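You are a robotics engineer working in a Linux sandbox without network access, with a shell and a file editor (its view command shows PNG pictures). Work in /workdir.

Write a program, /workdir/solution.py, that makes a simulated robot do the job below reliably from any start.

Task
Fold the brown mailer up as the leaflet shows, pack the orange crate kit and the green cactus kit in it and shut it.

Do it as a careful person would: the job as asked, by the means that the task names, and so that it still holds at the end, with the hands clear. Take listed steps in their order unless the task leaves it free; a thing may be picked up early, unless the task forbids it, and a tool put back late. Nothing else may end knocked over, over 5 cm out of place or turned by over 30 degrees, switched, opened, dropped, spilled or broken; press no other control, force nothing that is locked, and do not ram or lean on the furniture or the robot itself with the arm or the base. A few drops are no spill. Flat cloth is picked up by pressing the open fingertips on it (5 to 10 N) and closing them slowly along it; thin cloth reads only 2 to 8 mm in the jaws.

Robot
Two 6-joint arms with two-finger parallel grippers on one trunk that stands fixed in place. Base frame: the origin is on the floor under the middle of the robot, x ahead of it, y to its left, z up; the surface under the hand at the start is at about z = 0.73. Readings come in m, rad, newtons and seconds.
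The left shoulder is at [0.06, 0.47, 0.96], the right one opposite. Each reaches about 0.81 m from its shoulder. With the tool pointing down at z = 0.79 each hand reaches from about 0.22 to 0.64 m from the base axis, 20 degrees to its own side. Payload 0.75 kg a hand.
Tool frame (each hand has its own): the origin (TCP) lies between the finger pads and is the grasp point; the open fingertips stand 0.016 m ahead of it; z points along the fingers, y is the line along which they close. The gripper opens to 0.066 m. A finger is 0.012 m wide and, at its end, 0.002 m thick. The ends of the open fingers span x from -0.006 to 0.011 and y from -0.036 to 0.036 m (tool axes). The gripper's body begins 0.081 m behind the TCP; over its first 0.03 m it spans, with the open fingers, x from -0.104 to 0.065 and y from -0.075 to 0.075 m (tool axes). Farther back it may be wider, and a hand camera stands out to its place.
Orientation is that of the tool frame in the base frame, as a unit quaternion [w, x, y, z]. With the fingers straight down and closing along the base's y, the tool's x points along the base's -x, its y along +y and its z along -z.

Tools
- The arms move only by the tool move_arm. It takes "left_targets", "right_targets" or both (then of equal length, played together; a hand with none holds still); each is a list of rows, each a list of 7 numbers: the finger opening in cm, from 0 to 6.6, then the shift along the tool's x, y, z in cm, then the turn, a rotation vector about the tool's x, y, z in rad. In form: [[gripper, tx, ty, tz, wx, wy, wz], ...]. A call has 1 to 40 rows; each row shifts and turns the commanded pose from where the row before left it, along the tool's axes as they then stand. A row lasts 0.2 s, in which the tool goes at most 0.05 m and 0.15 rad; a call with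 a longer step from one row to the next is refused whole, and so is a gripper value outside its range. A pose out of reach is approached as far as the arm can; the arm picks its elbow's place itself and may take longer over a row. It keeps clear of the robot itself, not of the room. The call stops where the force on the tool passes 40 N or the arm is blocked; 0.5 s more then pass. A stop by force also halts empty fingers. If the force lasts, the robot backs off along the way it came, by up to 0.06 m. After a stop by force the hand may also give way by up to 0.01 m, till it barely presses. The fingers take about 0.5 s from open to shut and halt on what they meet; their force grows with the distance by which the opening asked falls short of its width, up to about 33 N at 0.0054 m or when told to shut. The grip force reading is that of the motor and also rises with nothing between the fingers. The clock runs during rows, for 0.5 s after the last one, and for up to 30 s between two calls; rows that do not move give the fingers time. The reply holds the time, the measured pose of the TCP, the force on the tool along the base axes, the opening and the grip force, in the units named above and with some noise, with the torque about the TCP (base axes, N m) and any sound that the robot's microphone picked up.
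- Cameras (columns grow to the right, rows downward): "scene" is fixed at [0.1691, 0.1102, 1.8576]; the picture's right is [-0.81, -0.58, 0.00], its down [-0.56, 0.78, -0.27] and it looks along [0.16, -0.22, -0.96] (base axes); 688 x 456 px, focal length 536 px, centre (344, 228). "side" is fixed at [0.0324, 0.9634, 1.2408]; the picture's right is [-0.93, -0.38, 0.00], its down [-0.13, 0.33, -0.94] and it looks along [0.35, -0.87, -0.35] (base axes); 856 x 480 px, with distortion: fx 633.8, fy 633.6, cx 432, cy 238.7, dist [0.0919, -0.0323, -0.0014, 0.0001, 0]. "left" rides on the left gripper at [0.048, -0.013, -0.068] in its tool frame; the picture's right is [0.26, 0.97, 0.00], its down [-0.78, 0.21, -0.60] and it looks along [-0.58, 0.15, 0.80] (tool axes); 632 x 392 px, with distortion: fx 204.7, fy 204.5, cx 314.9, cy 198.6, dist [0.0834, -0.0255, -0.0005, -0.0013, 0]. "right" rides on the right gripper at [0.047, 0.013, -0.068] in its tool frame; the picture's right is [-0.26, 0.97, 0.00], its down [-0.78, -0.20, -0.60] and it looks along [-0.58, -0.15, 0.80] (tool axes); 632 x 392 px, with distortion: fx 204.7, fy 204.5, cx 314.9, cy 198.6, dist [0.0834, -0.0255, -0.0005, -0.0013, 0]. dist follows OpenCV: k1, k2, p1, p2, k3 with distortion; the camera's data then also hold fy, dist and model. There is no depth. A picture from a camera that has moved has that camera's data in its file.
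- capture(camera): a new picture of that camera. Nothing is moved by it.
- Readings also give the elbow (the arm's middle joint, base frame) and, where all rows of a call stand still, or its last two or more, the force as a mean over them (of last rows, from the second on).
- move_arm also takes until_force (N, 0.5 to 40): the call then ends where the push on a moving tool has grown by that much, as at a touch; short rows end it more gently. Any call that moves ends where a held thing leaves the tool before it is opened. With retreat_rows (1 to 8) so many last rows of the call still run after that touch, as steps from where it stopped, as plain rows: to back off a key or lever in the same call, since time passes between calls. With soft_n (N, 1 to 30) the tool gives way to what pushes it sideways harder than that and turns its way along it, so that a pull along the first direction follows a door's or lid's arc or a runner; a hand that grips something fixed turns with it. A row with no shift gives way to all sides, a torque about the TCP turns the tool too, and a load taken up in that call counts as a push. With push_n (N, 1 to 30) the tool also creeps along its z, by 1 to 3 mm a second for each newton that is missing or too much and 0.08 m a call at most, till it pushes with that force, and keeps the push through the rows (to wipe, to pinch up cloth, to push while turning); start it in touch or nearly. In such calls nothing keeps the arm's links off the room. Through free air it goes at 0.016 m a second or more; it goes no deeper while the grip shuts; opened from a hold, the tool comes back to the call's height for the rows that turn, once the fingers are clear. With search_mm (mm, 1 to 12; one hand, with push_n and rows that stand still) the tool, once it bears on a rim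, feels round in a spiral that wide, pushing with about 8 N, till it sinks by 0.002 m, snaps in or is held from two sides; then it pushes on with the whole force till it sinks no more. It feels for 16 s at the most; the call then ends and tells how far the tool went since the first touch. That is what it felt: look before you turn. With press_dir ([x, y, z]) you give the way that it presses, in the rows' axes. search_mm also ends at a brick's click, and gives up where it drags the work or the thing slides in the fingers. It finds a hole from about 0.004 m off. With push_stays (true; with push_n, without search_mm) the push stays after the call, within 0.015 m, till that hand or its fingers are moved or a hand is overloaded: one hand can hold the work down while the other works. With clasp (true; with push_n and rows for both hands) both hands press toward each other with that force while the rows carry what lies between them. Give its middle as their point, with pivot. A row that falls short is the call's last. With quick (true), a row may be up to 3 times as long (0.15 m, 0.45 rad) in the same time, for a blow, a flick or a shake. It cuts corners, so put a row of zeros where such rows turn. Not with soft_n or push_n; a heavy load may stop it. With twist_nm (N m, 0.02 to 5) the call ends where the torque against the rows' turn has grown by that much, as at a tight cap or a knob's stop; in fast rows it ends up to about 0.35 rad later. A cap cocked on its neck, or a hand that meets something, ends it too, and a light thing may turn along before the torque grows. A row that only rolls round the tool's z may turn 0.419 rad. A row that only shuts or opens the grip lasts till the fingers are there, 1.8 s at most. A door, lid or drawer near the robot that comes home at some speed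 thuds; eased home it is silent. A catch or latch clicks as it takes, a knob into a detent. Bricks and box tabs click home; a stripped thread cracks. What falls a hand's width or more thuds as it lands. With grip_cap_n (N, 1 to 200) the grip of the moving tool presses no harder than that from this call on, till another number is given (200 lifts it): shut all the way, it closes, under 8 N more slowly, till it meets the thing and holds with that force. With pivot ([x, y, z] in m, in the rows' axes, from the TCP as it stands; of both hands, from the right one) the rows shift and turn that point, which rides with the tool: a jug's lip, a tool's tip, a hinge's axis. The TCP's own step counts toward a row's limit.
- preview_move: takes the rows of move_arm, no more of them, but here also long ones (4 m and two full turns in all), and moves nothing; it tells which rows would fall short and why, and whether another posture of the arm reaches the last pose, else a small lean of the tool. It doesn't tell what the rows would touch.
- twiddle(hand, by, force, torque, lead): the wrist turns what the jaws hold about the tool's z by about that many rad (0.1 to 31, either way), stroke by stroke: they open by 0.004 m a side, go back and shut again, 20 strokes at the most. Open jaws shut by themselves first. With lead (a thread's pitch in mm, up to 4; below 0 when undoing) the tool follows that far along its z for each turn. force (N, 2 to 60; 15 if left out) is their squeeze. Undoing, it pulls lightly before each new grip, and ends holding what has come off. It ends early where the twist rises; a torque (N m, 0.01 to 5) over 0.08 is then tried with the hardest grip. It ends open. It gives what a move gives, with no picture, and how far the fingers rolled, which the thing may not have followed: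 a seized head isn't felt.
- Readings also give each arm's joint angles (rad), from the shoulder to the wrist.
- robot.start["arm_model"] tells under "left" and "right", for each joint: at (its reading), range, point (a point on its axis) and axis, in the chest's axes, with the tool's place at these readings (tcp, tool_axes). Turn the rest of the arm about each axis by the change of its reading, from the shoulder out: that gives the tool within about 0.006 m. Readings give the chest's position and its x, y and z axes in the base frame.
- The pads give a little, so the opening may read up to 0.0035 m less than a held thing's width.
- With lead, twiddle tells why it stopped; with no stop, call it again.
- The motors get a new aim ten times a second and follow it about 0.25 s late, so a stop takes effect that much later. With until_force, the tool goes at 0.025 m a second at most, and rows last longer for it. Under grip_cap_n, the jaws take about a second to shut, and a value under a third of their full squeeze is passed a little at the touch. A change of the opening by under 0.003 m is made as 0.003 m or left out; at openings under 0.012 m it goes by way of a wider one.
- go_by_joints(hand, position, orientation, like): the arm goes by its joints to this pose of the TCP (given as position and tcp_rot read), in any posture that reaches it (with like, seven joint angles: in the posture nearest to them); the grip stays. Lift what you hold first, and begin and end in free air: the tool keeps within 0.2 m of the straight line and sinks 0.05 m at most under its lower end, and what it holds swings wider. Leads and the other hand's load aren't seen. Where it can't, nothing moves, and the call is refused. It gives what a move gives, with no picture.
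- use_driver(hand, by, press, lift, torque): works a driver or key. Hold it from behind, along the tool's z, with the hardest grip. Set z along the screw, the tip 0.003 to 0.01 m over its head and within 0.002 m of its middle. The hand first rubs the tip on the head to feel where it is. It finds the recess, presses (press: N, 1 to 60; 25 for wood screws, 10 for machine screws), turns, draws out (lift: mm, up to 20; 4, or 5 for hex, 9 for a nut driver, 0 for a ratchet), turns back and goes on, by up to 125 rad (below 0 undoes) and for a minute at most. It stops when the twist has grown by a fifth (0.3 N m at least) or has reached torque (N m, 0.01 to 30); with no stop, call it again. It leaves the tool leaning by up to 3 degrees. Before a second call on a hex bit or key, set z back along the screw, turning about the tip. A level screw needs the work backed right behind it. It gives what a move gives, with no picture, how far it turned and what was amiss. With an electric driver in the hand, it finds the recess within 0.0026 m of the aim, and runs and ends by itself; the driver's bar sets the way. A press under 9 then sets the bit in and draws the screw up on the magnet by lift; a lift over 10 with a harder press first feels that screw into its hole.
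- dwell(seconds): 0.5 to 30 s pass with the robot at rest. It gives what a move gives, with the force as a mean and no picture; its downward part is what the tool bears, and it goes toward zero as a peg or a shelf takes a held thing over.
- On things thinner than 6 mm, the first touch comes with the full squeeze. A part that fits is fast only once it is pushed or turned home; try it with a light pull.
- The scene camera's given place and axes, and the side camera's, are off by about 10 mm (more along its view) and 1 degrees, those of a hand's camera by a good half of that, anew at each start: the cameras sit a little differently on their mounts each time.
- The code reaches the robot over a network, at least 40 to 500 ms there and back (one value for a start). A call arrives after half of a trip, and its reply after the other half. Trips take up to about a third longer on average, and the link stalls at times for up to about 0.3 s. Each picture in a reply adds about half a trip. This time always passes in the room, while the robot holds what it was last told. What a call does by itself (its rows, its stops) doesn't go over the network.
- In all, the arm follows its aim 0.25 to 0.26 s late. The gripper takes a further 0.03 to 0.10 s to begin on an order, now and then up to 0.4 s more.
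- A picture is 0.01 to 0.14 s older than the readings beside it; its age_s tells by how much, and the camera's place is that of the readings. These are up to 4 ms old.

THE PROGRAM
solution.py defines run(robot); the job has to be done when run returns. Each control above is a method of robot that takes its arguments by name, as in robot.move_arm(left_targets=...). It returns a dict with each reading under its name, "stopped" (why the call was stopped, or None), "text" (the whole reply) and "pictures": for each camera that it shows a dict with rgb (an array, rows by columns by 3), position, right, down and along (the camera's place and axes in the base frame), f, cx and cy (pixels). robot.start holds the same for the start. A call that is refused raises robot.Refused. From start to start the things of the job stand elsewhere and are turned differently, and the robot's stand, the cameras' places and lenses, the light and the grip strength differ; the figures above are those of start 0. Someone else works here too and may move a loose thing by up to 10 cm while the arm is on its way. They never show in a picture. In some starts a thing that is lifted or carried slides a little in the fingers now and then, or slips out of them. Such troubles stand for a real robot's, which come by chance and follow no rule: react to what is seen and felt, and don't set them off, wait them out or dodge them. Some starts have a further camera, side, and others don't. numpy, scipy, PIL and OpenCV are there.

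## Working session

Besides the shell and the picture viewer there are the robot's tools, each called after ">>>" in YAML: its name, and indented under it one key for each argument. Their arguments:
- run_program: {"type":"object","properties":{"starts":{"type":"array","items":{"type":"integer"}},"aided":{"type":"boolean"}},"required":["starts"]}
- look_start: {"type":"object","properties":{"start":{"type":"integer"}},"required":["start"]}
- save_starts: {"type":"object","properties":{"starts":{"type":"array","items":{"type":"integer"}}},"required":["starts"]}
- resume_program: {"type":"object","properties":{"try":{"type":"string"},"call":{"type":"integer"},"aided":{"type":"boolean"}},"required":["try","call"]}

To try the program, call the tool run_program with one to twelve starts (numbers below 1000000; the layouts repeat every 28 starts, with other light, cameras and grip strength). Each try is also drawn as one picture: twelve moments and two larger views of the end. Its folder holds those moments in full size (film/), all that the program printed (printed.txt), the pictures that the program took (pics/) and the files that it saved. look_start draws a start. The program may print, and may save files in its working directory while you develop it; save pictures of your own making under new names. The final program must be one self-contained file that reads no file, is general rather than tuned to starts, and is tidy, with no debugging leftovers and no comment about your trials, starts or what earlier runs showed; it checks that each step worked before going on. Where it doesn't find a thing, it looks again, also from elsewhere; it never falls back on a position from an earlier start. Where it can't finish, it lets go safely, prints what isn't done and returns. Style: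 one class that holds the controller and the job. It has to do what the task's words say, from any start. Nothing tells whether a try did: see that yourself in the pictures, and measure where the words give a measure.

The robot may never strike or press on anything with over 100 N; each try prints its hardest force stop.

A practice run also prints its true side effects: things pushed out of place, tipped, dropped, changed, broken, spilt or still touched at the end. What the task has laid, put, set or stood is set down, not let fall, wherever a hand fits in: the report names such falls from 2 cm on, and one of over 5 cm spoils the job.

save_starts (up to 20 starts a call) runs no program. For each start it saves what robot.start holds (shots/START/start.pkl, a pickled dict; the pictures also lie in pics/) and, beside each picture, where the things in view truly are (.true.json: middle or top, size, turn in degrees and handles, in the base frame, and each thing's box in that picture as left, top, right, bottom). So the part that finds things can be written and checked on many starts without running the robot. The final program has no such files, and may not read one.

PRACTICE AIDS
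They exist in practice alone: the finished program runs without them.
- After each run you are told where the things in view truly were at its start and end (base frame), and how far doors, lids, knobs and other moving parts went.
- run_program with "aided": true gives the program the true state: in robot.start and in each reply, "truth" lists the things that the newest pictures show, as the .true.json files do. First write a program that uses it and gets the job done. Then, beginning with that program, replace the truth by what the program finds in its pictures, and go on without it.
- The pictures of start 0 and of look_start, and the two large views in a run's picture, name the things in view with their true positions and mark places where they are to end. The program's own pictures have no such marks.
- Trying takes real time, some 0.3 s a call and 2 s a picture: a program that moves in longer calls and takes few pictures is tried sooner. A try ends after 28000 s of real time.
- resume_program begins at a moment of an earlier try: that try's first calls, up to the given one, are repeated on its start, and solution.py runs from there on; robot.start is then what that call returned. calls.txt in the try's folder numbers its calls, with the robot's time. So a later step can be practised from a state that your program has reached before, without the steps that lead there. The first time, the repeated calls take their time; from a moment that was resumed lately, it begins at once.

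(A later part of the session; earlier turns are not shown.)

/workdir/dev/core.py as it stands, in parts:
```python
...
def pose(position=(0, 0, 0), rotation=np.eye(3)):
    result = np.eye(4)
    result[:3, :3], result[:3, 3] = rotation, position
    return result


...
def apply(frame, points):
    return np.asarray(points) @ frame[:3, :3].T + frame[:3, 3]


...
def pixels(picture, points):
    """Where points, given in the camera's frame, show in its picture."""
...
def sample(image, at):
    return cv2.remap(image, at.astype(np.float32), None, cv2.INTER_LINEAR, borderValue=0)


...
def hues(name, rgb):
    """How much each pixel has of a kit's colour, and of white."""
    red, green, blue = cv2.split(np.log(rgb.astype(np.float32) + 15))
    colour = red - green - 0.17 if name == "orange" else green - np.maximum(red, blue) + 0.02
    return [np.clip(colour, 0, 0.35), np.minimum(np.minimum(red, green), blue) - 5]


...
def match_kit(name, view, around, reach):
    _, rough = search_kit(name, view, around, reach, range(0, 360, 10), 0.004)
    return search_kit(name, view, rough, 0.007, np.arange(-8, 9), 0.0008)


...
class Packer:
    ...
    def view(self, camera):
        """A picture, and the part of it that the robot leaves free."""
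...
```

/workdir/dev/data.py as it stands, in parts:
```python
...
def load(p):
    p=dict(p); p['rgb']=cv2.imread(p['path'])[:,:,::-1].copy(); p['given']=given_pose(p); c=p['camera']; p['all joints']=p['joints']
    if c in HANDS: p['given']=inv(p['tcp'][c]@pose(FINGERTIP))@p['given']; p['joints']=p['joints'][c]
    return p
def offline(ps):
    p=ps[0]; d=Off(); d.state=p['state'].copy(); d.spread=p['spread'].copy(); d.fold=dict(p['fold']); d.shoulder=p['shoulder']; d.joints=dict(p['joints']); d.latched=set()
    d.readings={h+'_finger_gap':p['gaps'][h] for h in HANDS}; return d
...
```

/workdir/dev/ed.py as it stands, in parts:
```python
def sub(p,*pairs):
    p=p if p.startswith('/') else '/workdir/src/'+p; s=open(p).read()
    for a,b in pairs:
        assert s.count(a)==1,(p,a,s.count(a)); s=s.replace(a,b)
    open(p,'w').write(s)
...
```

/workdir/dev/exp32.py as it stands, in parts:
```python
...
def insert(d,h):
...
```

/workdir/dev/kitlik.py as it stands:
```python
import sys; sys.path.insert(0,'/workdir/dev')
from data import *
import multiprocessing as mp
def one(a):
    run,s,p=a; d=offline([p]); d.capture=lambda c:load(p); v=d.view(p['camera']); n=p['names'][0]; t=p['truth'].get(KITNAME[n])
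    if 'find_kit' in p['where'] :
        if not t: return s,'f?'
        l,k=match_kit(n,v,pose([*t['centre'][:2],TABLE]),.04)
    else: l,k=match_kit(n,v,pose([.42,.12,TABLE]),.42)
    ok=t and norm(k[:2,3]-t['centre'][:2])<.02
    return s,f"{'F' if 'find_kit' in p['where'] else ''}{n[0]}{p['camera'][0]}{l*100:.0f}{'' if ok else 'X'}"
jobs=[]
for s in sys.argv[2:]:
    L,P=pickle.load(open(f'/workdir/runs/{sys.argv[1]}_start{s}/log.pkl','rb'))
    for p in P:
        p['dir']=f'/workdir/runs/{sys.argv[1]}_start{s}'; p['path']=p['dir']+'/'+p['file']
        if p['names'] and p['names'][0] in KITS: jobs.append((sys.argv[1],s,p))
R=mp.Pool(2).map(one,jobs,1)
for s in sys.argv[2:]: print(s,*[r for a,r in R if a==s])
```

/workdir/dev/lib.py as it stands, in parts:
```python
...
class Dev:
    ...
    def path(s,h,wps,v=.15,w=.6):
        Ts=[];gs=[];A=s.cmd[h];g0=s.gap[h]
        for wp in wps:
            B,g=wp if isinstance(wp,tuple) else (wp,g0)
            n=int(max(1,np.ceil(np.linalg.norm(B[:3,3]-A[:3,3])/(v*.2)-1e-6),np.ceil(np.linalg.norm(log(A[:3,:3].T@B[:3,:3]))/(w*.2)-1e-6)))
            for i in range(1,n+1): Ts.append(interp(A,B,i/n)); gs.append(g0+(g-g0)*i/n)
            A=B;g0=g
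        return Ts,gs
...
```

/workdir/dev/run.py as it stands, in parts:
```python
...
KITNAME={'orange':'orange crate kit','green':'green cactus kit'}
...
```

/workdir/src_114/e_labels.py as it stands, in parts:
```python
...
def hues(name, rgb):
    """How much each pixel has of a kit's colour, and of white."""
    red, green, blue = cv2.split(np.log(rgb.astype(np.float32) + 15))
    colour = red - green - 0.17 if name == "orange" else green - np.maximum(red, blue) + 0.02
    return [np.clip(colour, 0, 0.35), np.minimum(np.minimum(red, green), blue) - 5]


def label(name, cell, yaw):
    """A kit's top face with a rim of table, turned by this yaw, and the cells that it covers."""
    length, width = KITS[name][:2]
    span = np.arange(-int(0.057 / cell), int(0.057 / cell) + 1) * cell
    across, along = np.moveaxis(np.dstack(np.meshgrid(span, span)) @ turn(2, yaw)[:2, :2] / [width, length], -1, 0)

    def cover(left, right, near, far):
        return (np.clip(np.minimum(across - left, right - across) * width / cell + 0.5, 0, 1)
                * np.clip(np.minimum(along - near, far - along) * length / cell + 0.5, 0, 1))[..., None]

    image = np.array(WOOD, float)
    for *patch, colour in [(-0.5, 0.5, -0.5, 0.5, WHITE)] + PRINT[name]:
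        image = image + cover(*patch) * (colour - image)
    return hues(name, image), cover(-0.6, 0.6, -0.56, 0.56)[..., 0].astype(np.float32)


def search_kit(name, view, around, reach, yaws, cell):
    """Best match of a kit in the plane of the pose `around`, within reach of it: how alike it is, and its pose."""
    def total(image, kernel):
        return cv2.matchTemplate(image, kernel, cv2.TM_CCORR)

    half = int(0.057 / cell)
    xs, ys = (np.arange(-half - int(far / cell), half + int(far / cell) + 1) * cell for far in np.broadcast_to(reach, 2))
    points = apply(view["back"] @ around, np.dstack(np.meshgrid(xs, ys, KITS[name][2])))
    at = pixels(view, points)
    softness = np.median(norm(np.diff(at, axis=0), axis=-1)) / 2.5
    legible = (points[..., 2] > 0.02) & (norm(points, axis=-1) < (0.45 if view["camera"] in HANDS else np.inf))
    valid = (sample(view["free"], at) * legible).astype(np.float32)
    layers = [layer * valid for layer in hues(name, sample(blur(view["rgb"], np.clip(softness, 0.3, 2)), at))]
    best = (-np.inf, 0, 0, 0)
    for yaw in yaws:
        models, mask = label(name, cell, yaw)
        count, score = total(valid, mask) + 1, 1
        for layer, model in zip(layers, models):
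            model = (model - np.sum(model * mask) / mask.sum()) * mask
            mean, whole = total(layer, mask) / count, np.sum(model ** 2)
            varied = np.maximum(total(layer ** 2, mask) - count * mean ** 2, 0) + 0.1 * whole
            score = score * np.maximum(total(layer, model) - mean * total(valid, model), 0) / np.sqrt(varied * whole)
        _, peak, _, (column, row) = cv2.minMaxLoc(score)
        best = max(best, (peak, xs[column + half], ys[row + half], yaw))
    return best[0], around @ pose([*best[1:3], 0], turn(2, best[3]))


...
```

```bash
cd /workdir; cat src/s_sides.py
```

```text
class Sides:
    def raise_side(self, hand):
        """Pries a side flap up and swings it against the ears; it springs back to where the jaws can get under it."""
        def under(outer, top, inner, along):
            x, z = ([88, 1.5] + 63 * ray(outer) + 7 * ray(outer + top)
                    + along * ray(outer + top + inner) + 3.5 * ray(outer + top + inner - 90))
            return self.spot(hand, (x, -16, max(z, 3)), 180, 45, 90)

        def edge():
            return self.on(hand, "inner", (220, 0, 0), {})[2]

        outer, top, inner = flap = [own(hand, name) for name in SIDE_FLAP]
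        for _ in range(3):
            if edge() < 9:
                self.fold.update({outer: 0, top: 0})
                self.pry(hand, self.swinger(hand, "inner", -14, 90), 62, 56, 11)
                self.flat -= set(flap)
                self.fold[inner] = 23
                self.fly(gap=OPEN, **{hand: self.spot(hand, (250, -16, 65), 180, 55, 90)})
                self.look(outer, inner)
        expect(edge() >= 9, "the side flap's edge did not come up")
        self.touched.update(flap)
        first = under(0, 0, np.clip(edge() - 7, 6, 13), 54)
        self.fly(gap=0, **{hand: [self.spot(hand, (250, -16, 55), 180, 55, 90), self.beside(hand, first, 28, 0, 0)]})
        self.move(speed=0.07, **{hand: [first, under(2, 3, 20, 50), under(8, 6, 26, 42), under(20, 8, 30, 38),
                                        under(40, 8, 30, 38), under(60, 8, 30, 38), under(84, 8, 34, 38)]})
        self.move(speed=0.12, **{hand: [under(60, 5, 20, 38), under(40, 0, 15, 38), under(30, 0, 10, 42)]})
        self.fold.update({outer: 32, top: 6, inner: 22})
        self.fly(gap=0.057, **{hand: [self.beside(hand, under(30, 0, 10, 42), 45, 0, -10),
                                      self.spot(hand, (255, -16, 90), 180, 50, 90)]})
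        self.look(outer, inner)
        expect(self.side_raised(hand), "the side flap did not come up")

    def side_raised(self, hand):
        return self.angle(hand, "outer") >= 18 and self.angle(hand, "top") + self.angle(hand, "inner") >= 4

    def on_strip(self, hand, outer, slope, back=0, gap=0, push=0):
        """A key frame with the inner wall between the fingers and their tips at the outer wall's top crease."""
        x, z = [88, 1.5] + 63 * ray(outer) + (back - 1) * ray(slope)
        frame = self.spot(hand, (x, -18, z), 180, slope, 90) @ pose(rotation=turn(1, min(11 - 0.3 * slope, 0)))
        return frame, gap / 1000, self.toward(hand, -push * np.insert(ray(outer), 1, 0))

    def curl_side(self, hand):
        """Clamps the inner wall and the narrow top strip as one, and bends the crease that they hang on."""
        def at(*key, **more):
            return self.on_strip(hand, *key, **more)

        start = self.angle(hand, "outer")
        slope = np.clip(start + max(self.angle(hand, "top") + self.angle(hand, "inner") - 22, 8), 42, 75)
        self.move(speed=0.1, **{hand: [at(start, slope + 10, 85, 60), at(start, slope + 8, 40, 56),
                                       at(start, slope + 2, 0, 40), at(start, slope, 0, 14)]})
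        expect(self.pinch(hand), "the jaws missed the side flap")
        self.move(spin=0.5, rest=2, **{hand: [at(start - 3, slope + 15, push=2), at(24, 76, push=3),
                                              at(14, 88, push=3), at(8, 96, push=2)]})
        self.probe("twist")
        self.move(speed=0.1, **{hand: [at(22, 86), at(38, 84), at(29, 80)]})
        self.fold.update({own(hand, "outer"): 30, own(hand, "top"): 44, own(hand, "inner"): 8})

    def let_side_go(self, hand):
        self.grip(hand, 0.04)
        self.fold[own(hand, "outer")] = 30
        self.move(speed=0.15, **{hand: self.on_strip(hand, 36, 80, 75, 50)})
        self.fly(gap=0.057, **{hand: [self.spot(hand, (225, -16, 115), 180, 60, 90), self.spot(hand, (215, -16, 70), 180, 47, 90)]})
        self.look(own(hand, "outer"), own(hand, "inner"))
        expect(self.angle(hand, "top") + self.angle(hand, "inner") > 35, "the side flap did not curl")

    def hold_upright(self, hand, wall, force):
        """Pinches a wall's folded ear from above, draws the wall upright by it and presses the ear on the floor.

        Without a force it eases the wall back instead, to where friction keeps it.
        """
        ear, sign = wall + " ear", 1 if wall == "back" else -1

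        def at(angle, height=0):
            point = self.on(hand, ear, (123, sign * (89 - 2.5 * sign), 1.5), {wall: angle, ear: 90})
            frame = self.spot(hand, point + [0, -0.18 * height, height], 180, 87, -90)
            return frame @ pose(rotation=turn(1, angle - 70 if wall == "back" else 82 - angle))

        self.fly(gap=0.056, **{hand: at(self.fold[wall], 45)})
        self.look(wall)
        start = self.fold[wall]
        self.move(speed=0.12, **{hand: [self.beside(hand, at(start), 3, 0, 0), (at(start), 0.012)]})
        expect(self.pinch(hand), f"the jaws missed the {ear}")
        self.move(speed=0.04, spin=0.3, rest=1,
                  **{hand: [(at(a), 0, [0, 0, -max(force, 4) * share]) for share, a in zip((0.5, 0.7, 0.9, 1), np.linspace(start, 94, 4))]})
        self.fold[wall] = 91
        if not force:
            self.move(speed=0.02, spin=0.15, rest=1, **{hand: at(90)})
            self.fold[wall] = 87

    def ease_ear(self, hand):
        """Lets the back wall give a little: with its ear on the floor it leans into the inner wall's way."""
        stop = pose(self.tip(hand)[:3, 3], self.goal[hand][0][:3, :3])
        for rise in range(14):
            self.move(**{hand: (raised(stop, rise), 0, self.toward(hand, [-1, 0, -5]))})
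            self.probe("eased")
            if (self.tip(hand) - stop)[2, 3] > 0.0026:
                break
        self.fold["back"] = 88

    def leave_ear(self, hand):
        frame = self.goal[hand][0]
        self.move(**{hand: frame})
        self.grip(hand, 0.038)
        self.move(speed=0.1, **{hand: frame @ pose(mm(0, 0, -60))})

    def stand_walls(self, hand):
        """The hand leaves the floor, draws the front wall upright and then keeps the back wall so."""
        self.lift(hand, by=100)
        self.fly(gap=0.04, **{hand: [self.spot(hand, (70, -40, 140), 180, 85, 150), self.spot(hand, (90, -40, 140), 180, 90, 0)]})
        self.look("front")
        for _ in range(3):
            if self.fold["front"] < 86:
                self.hold_upright(hand, "front", 0)
                self.leave_ear(hand)
                self.probe("front")
            self.hold_upright(hand, "back", 13)
            self.probe("back")
            self.look("back", "front")
            if self.fold["back"] > 86 and self.fold["front"] > 83:
                return
            self.leave_ear(hand)
        raise RuntimeError("the walls do not stand upright")

    def across_side(self, hand, pad, slope, gap, force=(0, 0)):
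        """A key frame with the jaws across a side wall; the outer fingertip and the force are given as (x, z)."""
        x, z = pad + gap / 2 * ray(slope + 90)
        frame = self.spot(hand, (x, np.interp(slope, [57, 85], [-16, -9]), z), 180, slope, 90)
        frame = frame @ pose(rotation=turn(1, np.interp(slope, [50, 80], [-5, -21])))
        return frame, gap / 1000, self.toward(hand, [force[0], 0, force[1]])

    def behind_side(self, hand, outer, slope, below, push):
        """A key frame with the outer fingertip behind the outer wall, so far below its top."""
        pad = [88, 1.5] + 63 * ray(outer) + 1.5 * ray(outer - 90) - below * ray(max(slope, outer))
        return self.across_side(hand, pad, slope, 57, push * ray(outer + 90))

    def astride_side(self, hand, height, slope, gap, down=2.0, inward=0.0):
        return self.across_side(hand, np.array([89.5, height]), slope, gap, (-inward, -down))

    def close_side(self, hand):
        """Comes in low: the upper fingertip tips the inner wall over the ears, which brings the outer wall against them."""
        entry = [self.across_side(hand, np.array(pad), 44, 57) for pad in ((220, 16), (160, 16))]
        self.fly(gap=0.057, **{hand: entry[0][0]})
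        self.move(speed=0.08, **{hand: entry[1:] + [self.behind_side(hand, *key) for key in (
            (26, 44, 8, 1), (40, 44, 10, 1.5), (52, 46, 12, 1.5))]})
        self.fold.update({own(hand, "outer"): 80, own(hand, "top"): 54, own(hand, "inner"): 20,
                          own(hand, "back ear"): 86, own(hand, "front ear"): 86})
        self.probe("closed")

    def roll_over(self, hand):
        """The lower fingertip stands the outer wall up, the upper one swings the inner wall down behind the ears."""
        share = 0 if self.latched else 0.7
        keys = [self.behind_side(hand, *key) for key in ((70, 50, 13, 1.5), (82, 54, 14, 2), (91, 57, 16, 2.5))]
        self.move(speed=0.08, **self.braced(hand, *keys, share=share))
        self.probe("up")
        if not self.latched:
            self.fold[own(hand, "outer")] = 88
            self.look()
            self.move(speed=0.05, **self.braced(hand, self.behind_side(hand, 91, 57, 16, 2.8), share=share))
            self.probe("up")
        self.fold.update({own(hand, "outer"): 90, own(hand, "top"): 81, own(hand, "inner"): 98,
                          own(hand, "back ear"): 90, own(hand, "front ear"): 90})
        for keys in (((46, 65, 60, 1.5, 2), (34, 73, 55, 2, 1.5), (26, 81, 47, 2, 1), (21, 89, 38, 2, 0)),
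                     ((20, 92, 32, 1, 0), (20, 88, 24, 1, 0), (20, 85, 18, 1, 0), (20, 85, 14, 1, 0))):
            self.move(speed=0.04, spin=0.3, **self.braced(hand, *[self.astride_side(hand, *key) for key in keys], share=share))
            self.probe("in")
            expect(self.lag(hand) < 0.018, "the side wall does not roll")

    def clamp_side(self, hand, height=22, lean=0):
        """Shuts the jaws on a rolled side wall and leaves them, without force, where they have got to."""
        frame = self.astride_side(hand, height, 90 + lean, 10)[0]
        self.move(speed=0.1, **{hand: frame})
        expect(0.005 < self.grip(hand, 0) < 0.014, "the side wall does not close")
        self.move(**{hand: pose(self.tip(hand)[:3, 3], frame[:3, :3])})
        self.probe("clamped")

    def rock(self, hand):
        """Rocks the clamped jaws inward: that shears the inner wall down, and its tabs find their slots as it is let go."""
        def at(lean, force):
            return pose(point, self.astride_side(hand, 22, 90 + lean, 10)[0][:3, :3]), None, [0, 0, -force]

        point = self.goal[hand][0][:3, 3]
        self.move(spin=0.3, rest=2, **{hand: [(self.goal[hand][0], None, [0, 0, -6]), at(8, 7)]})
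        self.probe("rocked")
        self.move(spin=0.3, **{hand: at(5, 3)})
        self.grip(hand, 0.022)
        self.move(**{hand: at(0, 0)})
        self.probe("opened")

    def carry(self, hand, place):
        """Moves the box by a finished side wall to a place, and turns it square."""
        self.clamp_side(hand)
        held = inv(self.mailer()) @ self.goal[hand][0]
        self.state[PART["mailer"]] = *place, rad(-90)
        self.doubt(0.004, 2)
        self.move(speed=0.06, spin=0.3, **{hand: self.mailer() @ held})
        self.grip(hand, 0.03)

    def tamp(self, hand):
        """Presses on a rolled wall from above, harder and harder, until its tabs drop in."""
        rim = self.spot(hand, (84.5, -7, 67), 180, 86, 90) @ pose(rotation=turn(1, -21))
        self.grip(hand, 0)
        self.fly(**{hand: raised(rim, 14)})
        for force in (4, 8, 14, 20):
            self.move(speed=0.04, rest=2, **{hand: [rim, (rim, 0, [0, 0, -force])]})
            self.probe(f"tamp {force}")
            if "click" in self.heard:
                break
        self.lift(hand, by=30)

    def latch(self, hand):
        """Rocks a rolled wall, gripping it nearer and nearer to its top, until its tabs are heard to click home."""
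        for height in (22, 34, 42, 42, 47, 42, 47, 42):
            if "click" not in self.heard:
                self.clamp_side(hand, height, -5)
                self.rock(hand)
        self.grip(hand, 0.022)
        self.move(speed=0.1, **{hand: (self.astride_side(hand, 85, 90, 10)[0], 0.03)})
        if "click" not in self.heard:
            self.look(*(own(hand, name) for name in SIDE_FLAP))
            if self.angle(hand, "outer") > 80:
                self.tamp(hand)
        if "click" in self.heard:
            self.latched.add(hand)

    def fold_side(self, hand):
        """Stands the outer wall up, rolls the inner wall over the ears and presses its tabs into the floor.

        The front and back walls must stand upright for that; until a finished side keeps them so, the other hand does.
        """
        holder, first, self.heard = OTHER[hand], not self.latched, ""
        self.hold_floor(holder, 15 if first else 24, -17, 68, SIDE_AT[hand], 0.008 if first else 0.02)
        self.fly(gap=OPEN, **{hand: self.spot(hand, (190, -20, 110), 180, 80, 90)})
        if self.side_raised(hand):
            self.fly(gap=0.057, **{hand: self.spot(hand, (255, -16, 90), 180, 50, 90)})
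        else:
            self.raise_side(hand)
        curled = self.angle(hand, "top") + self.angle(hand, "inner") > 78
        if not curled:
            self.curl_side(hand)
        if first:
            self.stand_walls(holder)
        if not curled:
            self.let_side_go(hand)
        self.close_side(hand)
        if first:
            self.ease_ear(holder)
        self.roll_over(hand)
        self.latch(hand)
        if first:
            self.leave_ear(holder)
            self.fly(**{holder: self.spot(holder, (140, -40, 140), 180, 90, 0)})
        else:
            self.leave_floor(holder)
        self.stand_by(holder)
        if hand in self.latched:
            self.fly(gap=0.04, **{hand: self.astride_side(hand, 85, 90, 10)[0]})
            self.look()
            self.carry(hand, SIDE_AT[holder] if first else PACKING_AT)
            self.lift(hand, by=70)
        self.fly(**{hand: self.spot(hand, (150, -25, 130), 180, 80, 80)})
        self.stand_by(hand)
        self.look(*(own(hand, name) for name in SIDE_FLAP), "back", "front")
        return hand in self.latched
```

```bash
cd /workdir; cat > tmp/k255.py <<'EOF'
import sys; sys.path.insert(0,'/workdir/dev')
from data import *
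s=sys.argv[1]
L,P=pickle.load(open(f'/workdir/runs/114_start{s}/log.pkl','rb'))
rows=[]
for p in P:
    p['dir']=f'/workdir/runs/114_start{s}'; p['path']=p['dir']+'/'+p['file']
    if p['names'] and p['names'][0] in KITS and 'find_kit' in p['where']:
        d=offline([p]); d.capture=lambda c:load(p); v=d.view(p['camera']); n=p['names'][0]; t=p['truth'].get(KITNAME[n])
        l,k=match_kit(n,v,pose([*t['centre'][:2],TABLE]),.04)
        print(n,l,k[:2,3]-t['centre'][:2],t['centre'],t.get('yaw'),np.degrees(np.arctan2(k[1,0],k[0,0])), 'cam', inv(v['back'])[:3,3])
        cell=.0008; span=np.arange(-90,91)*cell
        pts=apply(v['back']@k,np.dstack(np.meshgrid(span,span,KITS[n][2]))); at=pixels(v,pts)
        im=sample(v['rgb'],at); fr=sample(v['free'],at); h=hues(n,im)
        g=lambda a,lo,hi:np.dstack(3*[np.clip((a-lo)/(hi-lo)*255,0,255).astype(np.uint8)])
        row=np.hstack([cv2.resize(v['rgb'],(292,181)),im,im*fr[...,None],g(h[0],0,.35),g(h[1],-.6,.6)])
        rows.append(row)
cv2.imwrite('tmp/a.png',np.vstack(rows)[:,:,::-1])
EOF
python3 tmp/k255.py 255
```

```text
green 0.6335505843162537 [0. 0.] [0.458, 0.105, 0.739] 73.0 -16.999999999999993 cam [0.5 0.1 0.9]
green 0.604952871799469 [ 0. -0.] [0.344, 0.106, 0.742] 57.0 -33.000000000000036 cam [0.3 0.1 0.9]
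orange 0.20813000202178955 [0. 0.] [0.534, 0.103, 0.738] -137.0 133.00000000000003 cam [0.5 0.  0.8]
orange 0.22833149135112762 [0. 0.] [0.534, 0.103, 0.738] -137.0 134.0 cam [0.5 0.  0.9]
orange 0.16348595917224884 [ 0. -0.] [0.534, 0.103, 0.738] -137.0 -47.00000000000001 cam [0.5 0.  0.9]
```

View /workdir/tmp/a.png

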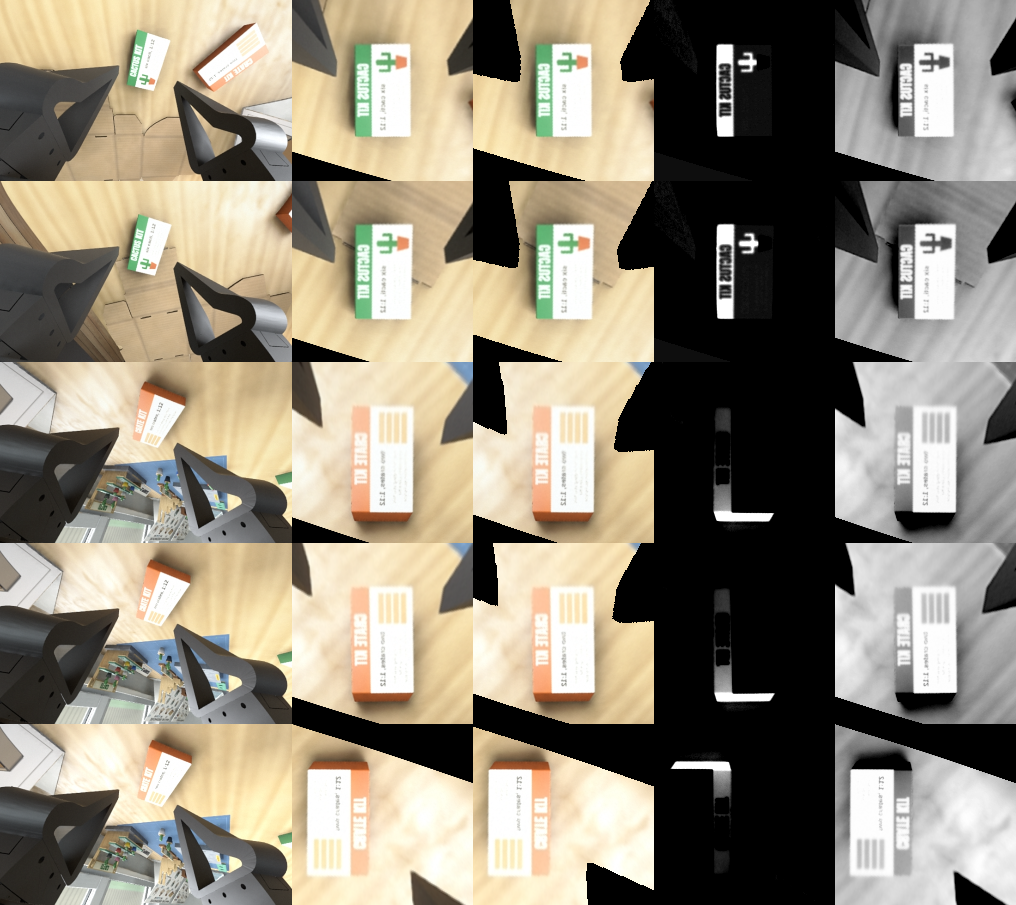

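```bash
cd /workdir; cp src/e_labels.py tmp/e_labels_old.py; python3 - <<'EOF'
import sys; sys.path.insert(0,'dev')
from ed import *
sub('e_labels.py',
('''    """A kit's top face with a rim of table, turned by this yaw, and the cells that it covers."""''','''    """The hues of a kit's top face, turned by this yaw, and the cells that count for each.

    The white also stands out from a rim of table; the colour may go on there, on the kit's sides.
    """'''),
('''    return hues(name, image), cover(-0.6, 0.6, -0.56, 0.56)[..., 0].astype(np.float32)''',
'''    return hues(name, image), [cover(-x, x, -y, y)[..., 0].astype(np.float32) for x, y in ((0.5, 0.5), (0.6, 0.56))]'''),
('''        models, mask = label(name, cell, yaw)
        count, score = total(valid, mask) + 1, 1
        for layer, model in zip(layers, models):
''','''        score = 1
        for layer, model, mask in zip(layers, *label(name, cell, yaw)):
            count = total(valid, mask) + 1
'''))
EOF
git -C /workdir status 2>/dev/null | head -1; (time timeout 500 python3 dev/kitlik.py 114 255 241 266 224 226 228 230 236 237 247 250 251) 2>&1 | tail -16; python3 dev/build.py; echo NEW;  (time timeout 500 python3 dev/kitlik.py 114 255 241 266 224 226 228 230 236 237 247 250 251) 2>&1 | tail -16
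```

```text
255 os37 ol9X or0X os36 ol9X or0X os36 ol7X or0X os36 ol21X or0X gs14X gl38 Fgl63 gs48 Fgl60 os39 Fol21 os39 Fol23 os39 Fol16X
241 os42 gs48 Fgl65 Fol54 os43 Fol76 Fol73 Fgl68
266 os41 gs49 Fgl65 Fol60 Fol72 Fgl68
224 os61 gs46 Fol75 Fgl62 Fol68 Fgl60
226 os56 gs47 Fol71 Fgl46 Fol71 Fgl59
228 os40 gs45 Fol60 Fgl68 Fol69 Fgl62
230 os46 gs33 gl18X gr0X gs33 gl18X gr0X gs33 gl8X gr0X gs33 gl4X gr0X Fol77 Fgl68 Fol72 Fgl68
236 os51 gs43 Fgl72 Fol58 Fol70 Fgl68
237 os27 ol13X or0X os27 ol13X or0X os27 ol12X or0X os27 ol29 or0X gs39 Fgl55 Fol61 Fol75 Fgl61
247 os33 ol38 or0X os33 ol38 or0X os33 ol13X or0X os33 ol13X or0X gs17X gl2X gr0X gs47 Fgl59 Fol57 Fol56 Fgl54
250 os47 gs57 Fgl63 Fol73 Fol76 Fgl68
251 os49 gs54 Fgl66 For77 Fol77 Fol72 Fgl69

real	0m25.166s
user	0m47.472s
sys	0m0.246s
NEW
255 os42 ol9X or0X os42 ol9X or0X os42 ol7X or0X os42 ol21X or0X gs15X gl44 Fgl62 gs51 Fgl61 os45 Fol28 os45 Fol30 os45 Fol25
241 os48 gs52 Fgl64 Fol65 os49 Fol77 Fol73 Fgl68
266 os46 gs48 Fgl64 Fol69 Fol73 Fgl67
224 os66 gs47 Fol76 Fgl62 Fol71 Fgl59
226 os59 gs46 Fol72 Fgl54 Fol74 Fgl58
228 os47 gs53 Fol60 Fgl68 Fol69 Fgl62
230 os49 gs34 gl20X gr0X gs34 gl20X gr0X gs34 gl9X gr0X gs34 gl5X gr0X Fol78 Fgl68 Fol72 Fgl67
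236 os59 gs44 Fgl71 Fol68 Fol70 Fgl68
237 os39 ol15X or0X os39 ol14X or0X os39 ol12X or0X os39 ol43 or0X gs47 Fgl54 Fol62 Fol77 Fgl60
247 os40 ol37 or0X os40 ol36 or0X os40 ol13X or0X os40 ol13X or0X gs19X gl2X gr1X gs51 Fgl58 Fol57 Fol56 Fgl55
250 os61 gs63 Fgl63 Fol73 Fol76 Fgl67
251 os54 gs54 Fgl66 For78 Fol77 Fol72 Fgl68

real	0m27.313s
user	0m51.875s
sys	0m0.200s
```

```bash
cd /workdir; python3 - <<'EOF'
import sys; sys.path.insert(0,'dev')
from ed import *
sub('e_labels.py',('np.clip(colour, 0, 0.35)','np.clip(colour, 0, 0.22)'))
EOF
python3 dev/build.py; (timeout 500 python3 dev/kitlik.py 114 255 241 266 224 226 228 230 236 237 247 250 251) 2>&1 | tail -16; grep -n "at edge" runs/114_start*/log.txt | cut -c1-260
```

```text
255 os46 ol11X or0X os45 ol12X or0X os45 ol10X or0X os45 ol24X or0X gs15X gl45 Fgl61 gs53 Fgl60 os48 Fol32 os48 Fol34 os48 Fol28
241 os51 gs52 Fgl63 Fol65 os52 Fol77 Fol74 Fgl67
266 os47 gs49 Fgl64 Fol68 Fol73 Fgl66
224 os67 gs48 Fol74 Fgl60 Fol70 Fgl57
226 os61 gs49 Fol71 Fgl52 Fol73 Fgl57
228 os49 gs52 Fol61 Fgl68 Fol70 Fgl62
230 os51 gs35 gl21X gr0X gs35 gl21X gr1X gs35 gl9X gr1X gs35 gl5X gr1X Fol78 Fgl67 Fol73 Fgl67
236 os61 gs45 Fgl71 Fol68 Fol71 Fgl67
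237 os42 ol19X or0X os43 ol18X or0X os42 ol16X or0X os43 ol46 or0X gs46 Fgl52 Fol63 Fol76 Fgl58
247 os42 ol45 or0X os42 ol45 or0X os42 ol14X or0X os42 ol14X or0X gs22X gl3X gr1X gs52 Fgl57 Fol60 Fol60 Fgl54
250 os62 gs64 Fgl62 Fol72 Fol75 Fgl65
251 os54 gs55 Fgl65 For77 Fol76 Fol73 Fgl67
runs/114_start224/log.txt:36:146 219s   at edge le-0,-0,1 g65.8 re0,-16,0 g66.1 | 381,-80,-90 B=34
runs/114_start226/log.txt:36:145 211s   at edge le0,-1,2 g65.9 re1,-10,-1 g65.9 | 391,-71,-89 B=32
runs/114_start228/log.txt:48:194 295s   at edge le2,-1,1 g66.0 re1,0,-1 g66.0 | 397,-72,-89 B=33
runs/114_start230/log.txt:36:162 236s   at edge le-0,3,2 g66.0 re2,-1,-0 g66.0 | 390,-71,-90 B=33
runs/114_start236/log.txt:32:125 194s   at edge le-1,2,0 g66.0 re1,-8,0 g66.0 | 381,-68,-93 B=32
runs/114_start236/log.txt:38:147 242s   at edge le3,-0,4 g66.0 re3,-21,-1 g66.0 | 387,-67,-91 F=5 B=31
runs/114_start236/log.txt:50:186 314s   at edge le-1,2,1 g65.3 re2,2,0 g66.0 | 392,-67,-90 F=6 B=31
runs/114_start237/log.txt:42:190 264s   at edge le2,0,0 g65.5 re2,-10,-1 g65.9 | 395,-72,-91 B=33
runs/114_start241/log.txt:44:169 297s   at edge le1,0,1 g65.9 re3,5,-1 g65.9 | 399,-72,-92 B=32
runs/114_start247/log.txt:32:143 221s   at edge le-1,-0,0 g65.5 re-1,-10,-1 g65.9 | 386,-66,-87 B=34
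runs/114_start250/log.txt:40:166 270s   at edge le1,0,1 g66.0 re1,-9,-1 g66.0 | 382,-77,-90 B=32
runs/114_start251/log.txt:38:156 317s   at edge le2,-0,0 g65.6 re1,-10,-1 g66.0 | 387,-74,-91 B=32
runs/114_start266/log.txt:40:165 241s   at edge le-0,1,1 g65.5 re1,-8,-1 g65.9 | 387,-70,-89 B=33
```

```bash
cd /workdir; sed -n 28,62p runs/114_start236/log.txt | cut -c1-250; echo; sed -n 44,52p runs/114_start228/log.txt | cut -c1-250;  sed -n 42,48p runs/114_start241/log.txt | cut -c1-250; cat dev/calls.py; python3 dev/calls.py 114 236 122 136
```

```text
112 170s look15 lift_lid:1585 q0.26 rw~51 | 336,-59,-92 B=36
117 177s look16 lift_lid>drag:1162 q0.27  | 380,-69,-93 B=32
== 6 lift the front wall (call 120, 186s, real 424s cpu 29s)
124 189s look17 lever_front:1605 q0.29  | 381,-68,-93 B=32
125 194s   at edge le-1,2,0 g66.0 re1,-8,0 g66.0 | 381,-68,-93 B=32
   STOPPED lever_front:1614 stopped in row 8 (right hand): the force on the tool passed its limit at 40 N (the reading
   hoped 0.276 unchanged 0.275 True
142 232s look18 lever_front:1620 q0.28 F~7 | 387,-67,-91 rw=51
142 232s   mishap: its check failed le5,1,4 g66.0 re2,-6,-6 g65.3 | 387,-67,-91 rw=51
146 237s look19 lever_front:1605 q0.28  | 387,-67,-91 F=5 B=31
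147 242s   at edge le3,-0,4 g66.0 re3,-21,-1 g66.0 | 387,-67,-91 F=5 B=31
   hoped 0.277 unchanged 0.278 True
162 280s look20 lever_front:1620 q0.28 F~7 | 384,-67,-91 rw=51
162 280s   mishap: its check failed le3,-1,7 g66.0 re5,-2,-5 g66.0 | 384,-67,-91 rw=51
166 285s look21 lever_front:1605 q0.29  | 384,-67,-91 F=6 B=31
   STOPPED lever_front:1606 stopped in row 9 (right hand): the force on the tool passed its limit at 40 N (the reading
   STOPPED lever_front:1606 stopped in row 1 (right hand): the force on the tool passed its limit at 40 N (the reading
169 292s   mishap: stopped in row 1 (right hand): the force on the tool passed its limit at 40 N (the readings are from after the stop); the commanded pose is now the measured one le0,0,0 g66.0 re0,0,0 g66.0 | 384,-67,-91 F=6 B=31
176 302s   resync le-0,2,8 g39.6 re1,0,1 g40.3 | 384,-67,-91 rw=51
178 304s   resynced le-1,1,1 g39.6 re0,-0,1 g40.3 | 384,-67,-91 rw=51
181 304s look22  q0.27  | 384,-67,-91 rw=51
185 309s look23 lever_front:1605 q0.28 F~8 | 384,-67,-91 F=6 B=31
186 314s   at edge le-1,2,1 g65.3 re2,2,0 g66.0 | 392,-67,-90 F=6 B=31
   hoped 0.295 unchanged 0.297 True
201 347s look24 lever_front:1620 q0.30  | 397,-68,-91 F=26 rw=51
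== 7 fold the back wall (call 202, 352s, real 747s cpu 46s)
207 357s look25 fold_back>hold:1124 q0.27  | 397,-68,-91 F=26 B=31 rw=51
215 366s look26 fold_back>drag:1162 q0.26  | 381,-67,-91 F=25 B=31 rw=51
   hoped 0.263 unchanged 0.165 True
224 386s look27 fold_back:1644 q0.26 L~2 | 381,-67,-91 F=25 B=72 rw=51
== 8 fold the front wall (call 225, 391s, real 828s cpu 53s)
230 394s look28 fold_front>hold:1124 q0.25  | 381,-67,-91 F=25 B=72 rw=51
234 406s   press 14 le1,2,2 g25.4 re-6,4,1 g0.0 | 393,-64,-97 F=143 B=68 lfe=-18 rw=51 rfe=-18
   hoped 0.228 unchanged 0.205 True
238 409s look29 fold_front:1674 q0.23 E-2,1,-1  | 393,-64,-97 F=76 B=68 lfe=-4 rw=51 rfe=-4

181 273s look27 lift_lid:1585 q0.26 rw~51 | 341,-59,-90 B=37
186 279s look28 lift_lid>drag:1162 q0.28  | 390,-73,-90 B=33
== 6 lift the front wall (call 189, 287s, real 723s cpu 75s)
193 290s look29 lever_front:1605 q0.30  | 390,-73,-90 B=33
194 295s   at edge le2,-1,1 g66.0 re1,0,-1 g66.0 | 397,-72,-89 B=33
   STOPPED lever_front:1615 stopped in row 2 (right hand): the force on the tool passed its limit at 40 N (the reading
   hoped 0.332 unchanged 0.332 True
211 332s look30 lever_front:1620 q0.33 F~21 | 398,-73,-89 rw=51
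== 7 fold the back wall (call 212, 336s, real 818s cpu 80s)
== 6 lift the front wall (call 164, 287s, real 606s cpu 41s)
168 290s look29 lever_front:1605 q0.29  | 387,-72,-94 B=33
169 297s   at edge le1,0,1 g65.9 re3,5,-1 g65.9 | 399,-72,-92 B=32
   hoped 0.301 unchanged 0.302 True
184 337s look30 lever_front:1620 q0.30  | 402,-73,-93 F=22 rw=51
== 7 fold the back wall (call 185, 342s, real 703s cpu 46s)
190 348s look31 fold_back>hold:1124 q0.27  | 402,-73,-93 F=22 B=32 rw=51
"""calls.py run start c0 c1 : per call, the true mailer pose and both fingertips in its frame"""
import sys,glob,pickle; sys.path.insert(0,'/workdir/dev')
from run import *
run,start,c0,c1=sys.argv[1:5]
d=glob.glob(f'/workdir/runs/{int(run):03d}_start{start}')[0]
log,pics=pickle.load(open(d+'/log.pkl','rb'))
s=Aided.__new__(Aided); s.__dict__.update(pickle.load(open(sorted(glob.glob(d+'/ck_*'))[-1],'rb'))); s.truth=dict(s.truth)
I=lambda v:','.join(f'{x:.0f}' for x in v)
for r in log:
    seen={t['name'].replace('brown mailer ',''):t for t in r.get('truth',[])}; s.truth.update(seen)
    if int(c0)<=r['ncall']<=int(c1):
        s.note(r); s.state=r['state'].copy(); s.state[-3:]=s.true_place()+s.gauge; B=inv(s.mailer()); o=''
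        for h in HANDS:
            if h+'_targets' in r['args'] or r['call']!='move_arm':
                T=B@s.tip(h); o+=f" {h[0]}({I(T[:3,3]*1000)}) goal({I((B@r['goal'][h][0])[:3,3]*1000)}) g{r[h+'_finger_gap']*1000:.0f} F({I(B[:3,:3]@r[h+'_ft_force'])})"
        print(r['ncall'],r['where'].split('>')[-1],I(s.true_place()*[1e3,1e3,57.3]),o,s.angles(seen) if os.environ.get('A') else '',(r['stopped'] or '')[:20])
125 lever_front:1606 381,-68,-93  r(47,-88,5) goal(46,-80,5) g66 F(12,-18,18)  
126 lever_front:1610 385,-68,-92  r(46,-88,2) goal(47,-92,2) g66 F(3,-3,20)  
127 lever_front:1612 385,-68,-92  r(46,-92,1) goal(47,-92,2) g56 F(2,-5,22)  
128 lever_front:1614 388,-66,-92  r(46,-88,16) goal(49,-89,14) g55 F(9,-12,25)  
129 lever_front:1615 392,-67,-92  r(46,-97,1) goal(48,-99,2) g66 F(-9,4,9)  
130 lever_front:1612 384,-67,-92  r(47,-92,2) goal(48,-91,2) g54 F(-3,-0,11)  
131 lever_front:1614 391,-64,-91  r(46,-94,11) goal(50,-89,18) g59 F(-6,6,-2)  stopped in row 8 (ri
132 resync:871 390,-64,-91  l(-165,-22,110) goal(-166,-24,110) g66 F(-1,-3,1) r(47,-94,10) goal(50,-88,18) g54 F(4,-2,7)  
133 lever_front:1614 390,-64,-91  l(-163,-23,111) goal(-166,-24,110) g66 F(-1,-1,-3) r(47,-85,15) goal(50,-88,18) g42 F(6,-6,25)  
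134 lever_front:1615 391,-64,-91  r(46,-101,1) goal(49,-99,2) g66 F(-9,4,13)  
135 lever_front:1612 385,-65,-91  r(48,-94,2) goal(48,-93,2) g52 F(-2,1,13)  
136 lever_front:1614 385,-66,-91  r(46,-87,16) goal(47,-82,17) g45 F(11,-12,29)  
```

```bash
cd /workdir; A=1 python3 dev/calls.py 114 236 125 160 | cut -c1-170;  A=1 python3 dev/calls.py 114 236 186 198 | cut -c1-170; echo;  A=1 python3 dev/calls.py 114 224 146 157 | cut -c1-170
```

```text
125 lever_front:1606 381,-68,-93  r(47,-88,5) goal(46,-80,5) g66 F(12,-18,18) B=32 
126 lever_front:1610 385,-68,-92  r(46,-88,2) goal(47,-92,2) g66 F(3,-3,20) B=32 
127 lever_front:1612 385,-68,-92  r(46,-92,1) goal(47,-92,2) g56 F(2,-5,22) B=32 
128 lever_front:1614 388,-66,-92  r(46,-88,16) goal(49,-89,14) g55 F(9,-12,25) F=25 B=32 
129 lever_front:1615 392,-67,-92  r(46,-97,1) goal(48,-99,2) g66 F(-9,4,9) F=4 B=31 
130 lever_front:1612 384,-67,-92  r(47,-92,2) goal(48,-91,2) g54 F(-3,-0,11) F=4 B=31 
131 lever_front:1614 391,-64,-91  r(46,-94,11) goal(50,-89,18) g59 F(-6,6,-2) F=5 B=31 stopped in row 8 (ri
132 resync:871 390,-64,-91  l(-165,-22,110) goal(-166,-24,110) g66 F(-1,-3,1) r(47,-94,10) goal(50,-88,18) g54 F(4,-2,7) F=5 B=31 
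133 lever_front:1614 390,-64,-91  l(-163,-23,111) goal(-166,-24,110) g66 F(-1,-1,-3) r(47,-85,15) goal(50,-88,18) g42 F(6,-6,25) F=3 B=31 
134 lever_front:1615 391,-64,-91  r(46,-101,1) goal(49,-99,2) g66 F(-9,4,13) F=3 B=31 
135 lever_front:1612 385,-65,-91  r(48,-94,2) goal(48,-93,2) g52 F(-2,1,13) B=31 
136 lever_front:1614 385,-66,-91  r(46,-87,16) goal(47,-82,17) g45 F(11,-12,29) B=32 
137 lever_front:1615 388,-65,-91  r(46,-101,1) goal(48,-96,2) g65 F(-7,3,14) B=32 
138 lever_front:1617 387,-67,-91  r(50,-106,44) goal(46,-103,52) g65 F(-7,4,-4) F=5 B=31 
139 lever_front:1619 387,-67,-91  r(163,-38,124) goal(161,-33,130) g65 F(-0,-0,-5) rw=51 
143 lever_front:1602 387,-67,-91  l(-165,-21,114) goal(-168,-21,110) g66 F(8,8,-2) r(48,-103,24) goal(46,-98,30) g65 F(-1,1,3) F=5 B=31 
147 lever_front:1606 387,-67,-91  r(49,-101,4) goal(46,-81,5) g66 F(15,-21,25) F=5 B=31 
148 lever_front:1610 386,-67,-91  r(50,-101,1) goal(50,-100,2) g65 F(3,-3,20) F=4 B=31 
149 lever_front:1612 384,-68,-91  r(49,-95,1) goal(48,-98,2) g51 F(-0,-1,18) B=31 
150 lever_front:1614 383,-68,-91  r(49,-89,11) goal(48,-88,13) g44 F(8,-8,25) B=32 
151 lever_front:1615 385,-68,-91  r(49,-102,2) goal(49,-99,2) g66 F(-5,2,14) B=32 
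152 lever_front:1612 382,-69,-91  r(49,-95,1) goal(47,-96,2) g51 F(-4,4,12) B=31 
153 lever_front:1614 382,-68,-91  r(49,-87,15) goal(48,-85,17) g43 F(12,-11,28) B=31 
154 lever_front:1615 385,-67,-91  r(49,-102,1) goal(50,-99,2) g66 F(-5,4,14) B=31 
155 lever_front:1612 382,-68,-91  r(49,-96,2) goal(48,-96,2) g50 F(-4,3,14) B=31 
156 lever_front:1614 382,-68,-91  r(48,-88,15) goal(48,-85,17) g44 F(12,-12,28) B=31 
157 lever_front:1615 385,-66,-91  r(49,-103,1) goal(51,-99,2) g66 F(-6,2,14) B=31 
158 lever_front:1617 384,-67,-91  r(54,-108,45) goal(49,-106,52) g66 F(-7,6,-5) F=6 B=31 
159 lever_front:1619 384,-67,-91  r(166,-21,125) goal(161,-19,130) g66 F(0,0,-6) rw=51 
186 lever_front:1606 392,-67,-90  r(46,-87,6) goal(44,-89,5) g66 F(5,-6,3) F=6 B=31 
187 lever_front:1610 395,-67,-89  r(46,-87,2) goal(45,-90,2) g65 F(3,-2,16) F=6 B=31 
188 lever_front:1612 395,-67,-89  r(46,-88,1) goal(45,-90,2) g63 F(2,-1,16) F=6 B=31 
189 lever_front:1614 396,-67,-89  r(45,-86,15) goal(45,-88,16) g60 F(11,-9,20) F=31 B=31 
190 lever_front:1615 396,-67,-89  r(45,-91,2) goal(45,-91,2) g66 F(-5,4,9) F=11 B=31 
191 lever_front:1612 394,-67,-89  r(46,-88,2) goal(45,-89,2) g59 F(-4,3,9) F=10 B=31 
192 lever_front:1614 397,-66,-90  r(45,-82,20) goal(47,-83,19) g57 F(10,-10,23) F=47 B=31 
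193 lever_front:1615 397,-67,-90  r(44,-90,2) goal(46,-91,2) g66 F(-8,6,5) F=20 B=31 
194 lever_front:1612 393,-68,-91  r(46,-86,2) goal(47,-86,2) g56 F(-5,3,5) F=20 B=31 
195 lever_front:1614 396,-67,-91  r(44,-80,19) goal(48,-80,18) g54 F(12,-12,24) F=57 B=31 
196 lever_front:1615 397,-68,-91  r(45,-90,2) goal(47,-90,2) g66 F(-9,6,4) F=26 B=31 
197 lever_front:1617 397,-68,-91  r(46,-96,53) goal(47,-98,52) g66 F(-7,5,-5) F=26 B=31 
198 lever_front:1619 397,-68,-91  r(161,-35,130) goal(160,-34,130) g66 F(-0,-0,-5) F=26 rw=51 

146 lever_front:1606 381,-80,-90  r(47,-95,6) goal(46,-79,5) g66 F(15,-23,22) B=34 
147 lever_front:1610 381,-80,-90  r(48,-94,2) goal(48,-94,2) g66 F(9,-8,23) B=34 
148 lever_front:1612 378,-80,-90  r(48,-93,2) goal(48,-91,2) g62 F(6,-8,25) B=34 
149 lever_front:1614 380,-78,-90  r(48,-87,16) goal(50,-89,15) g57 F(11,-13,26) F=25 B=34 
150 lever_front:1615 387,-78,-91  r(48,-96,2) goal(51,-99,2) g66 F(-8,4,10) F=5 B=33 
151 lever_front:1612 380,-78,-91  r(49,-92,2) goal(51,-92,2) g55 F(-5,1,13) F=4 B=33 
152 lever_front:1614 386,-75,-91  r(48,-86,22) goal(54,-89,18) g54 F(13,-16,31) F=38 B=33 
153 lever_front:1615 389,-78,-91  r(50,-98,3) goal(51,-101,2) g66 F(-9,5,9) F=8 B=33 
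154 lever_front:1612 382,-80,-91  r(49,-92,2) goal(49,-94,2) g54 F(-7,4,9) F=7 B=33 
155 lever_front:1614 387,-77,-91  r(47,-86,23) goal(52,-90,18) g54 F(9,-12,28) F=40 B=33 
156 lever_front:1615 390,-79,-91  r(49,-98,2) goal(50,-102,2) g66 F(-10,6,9) F=9 B=33 
157 lever_front:1617 388,-82,-91  r(53,-107,47) goal(48,-108,52) g66 F(-8,6,-5) F=13 B=33 
```

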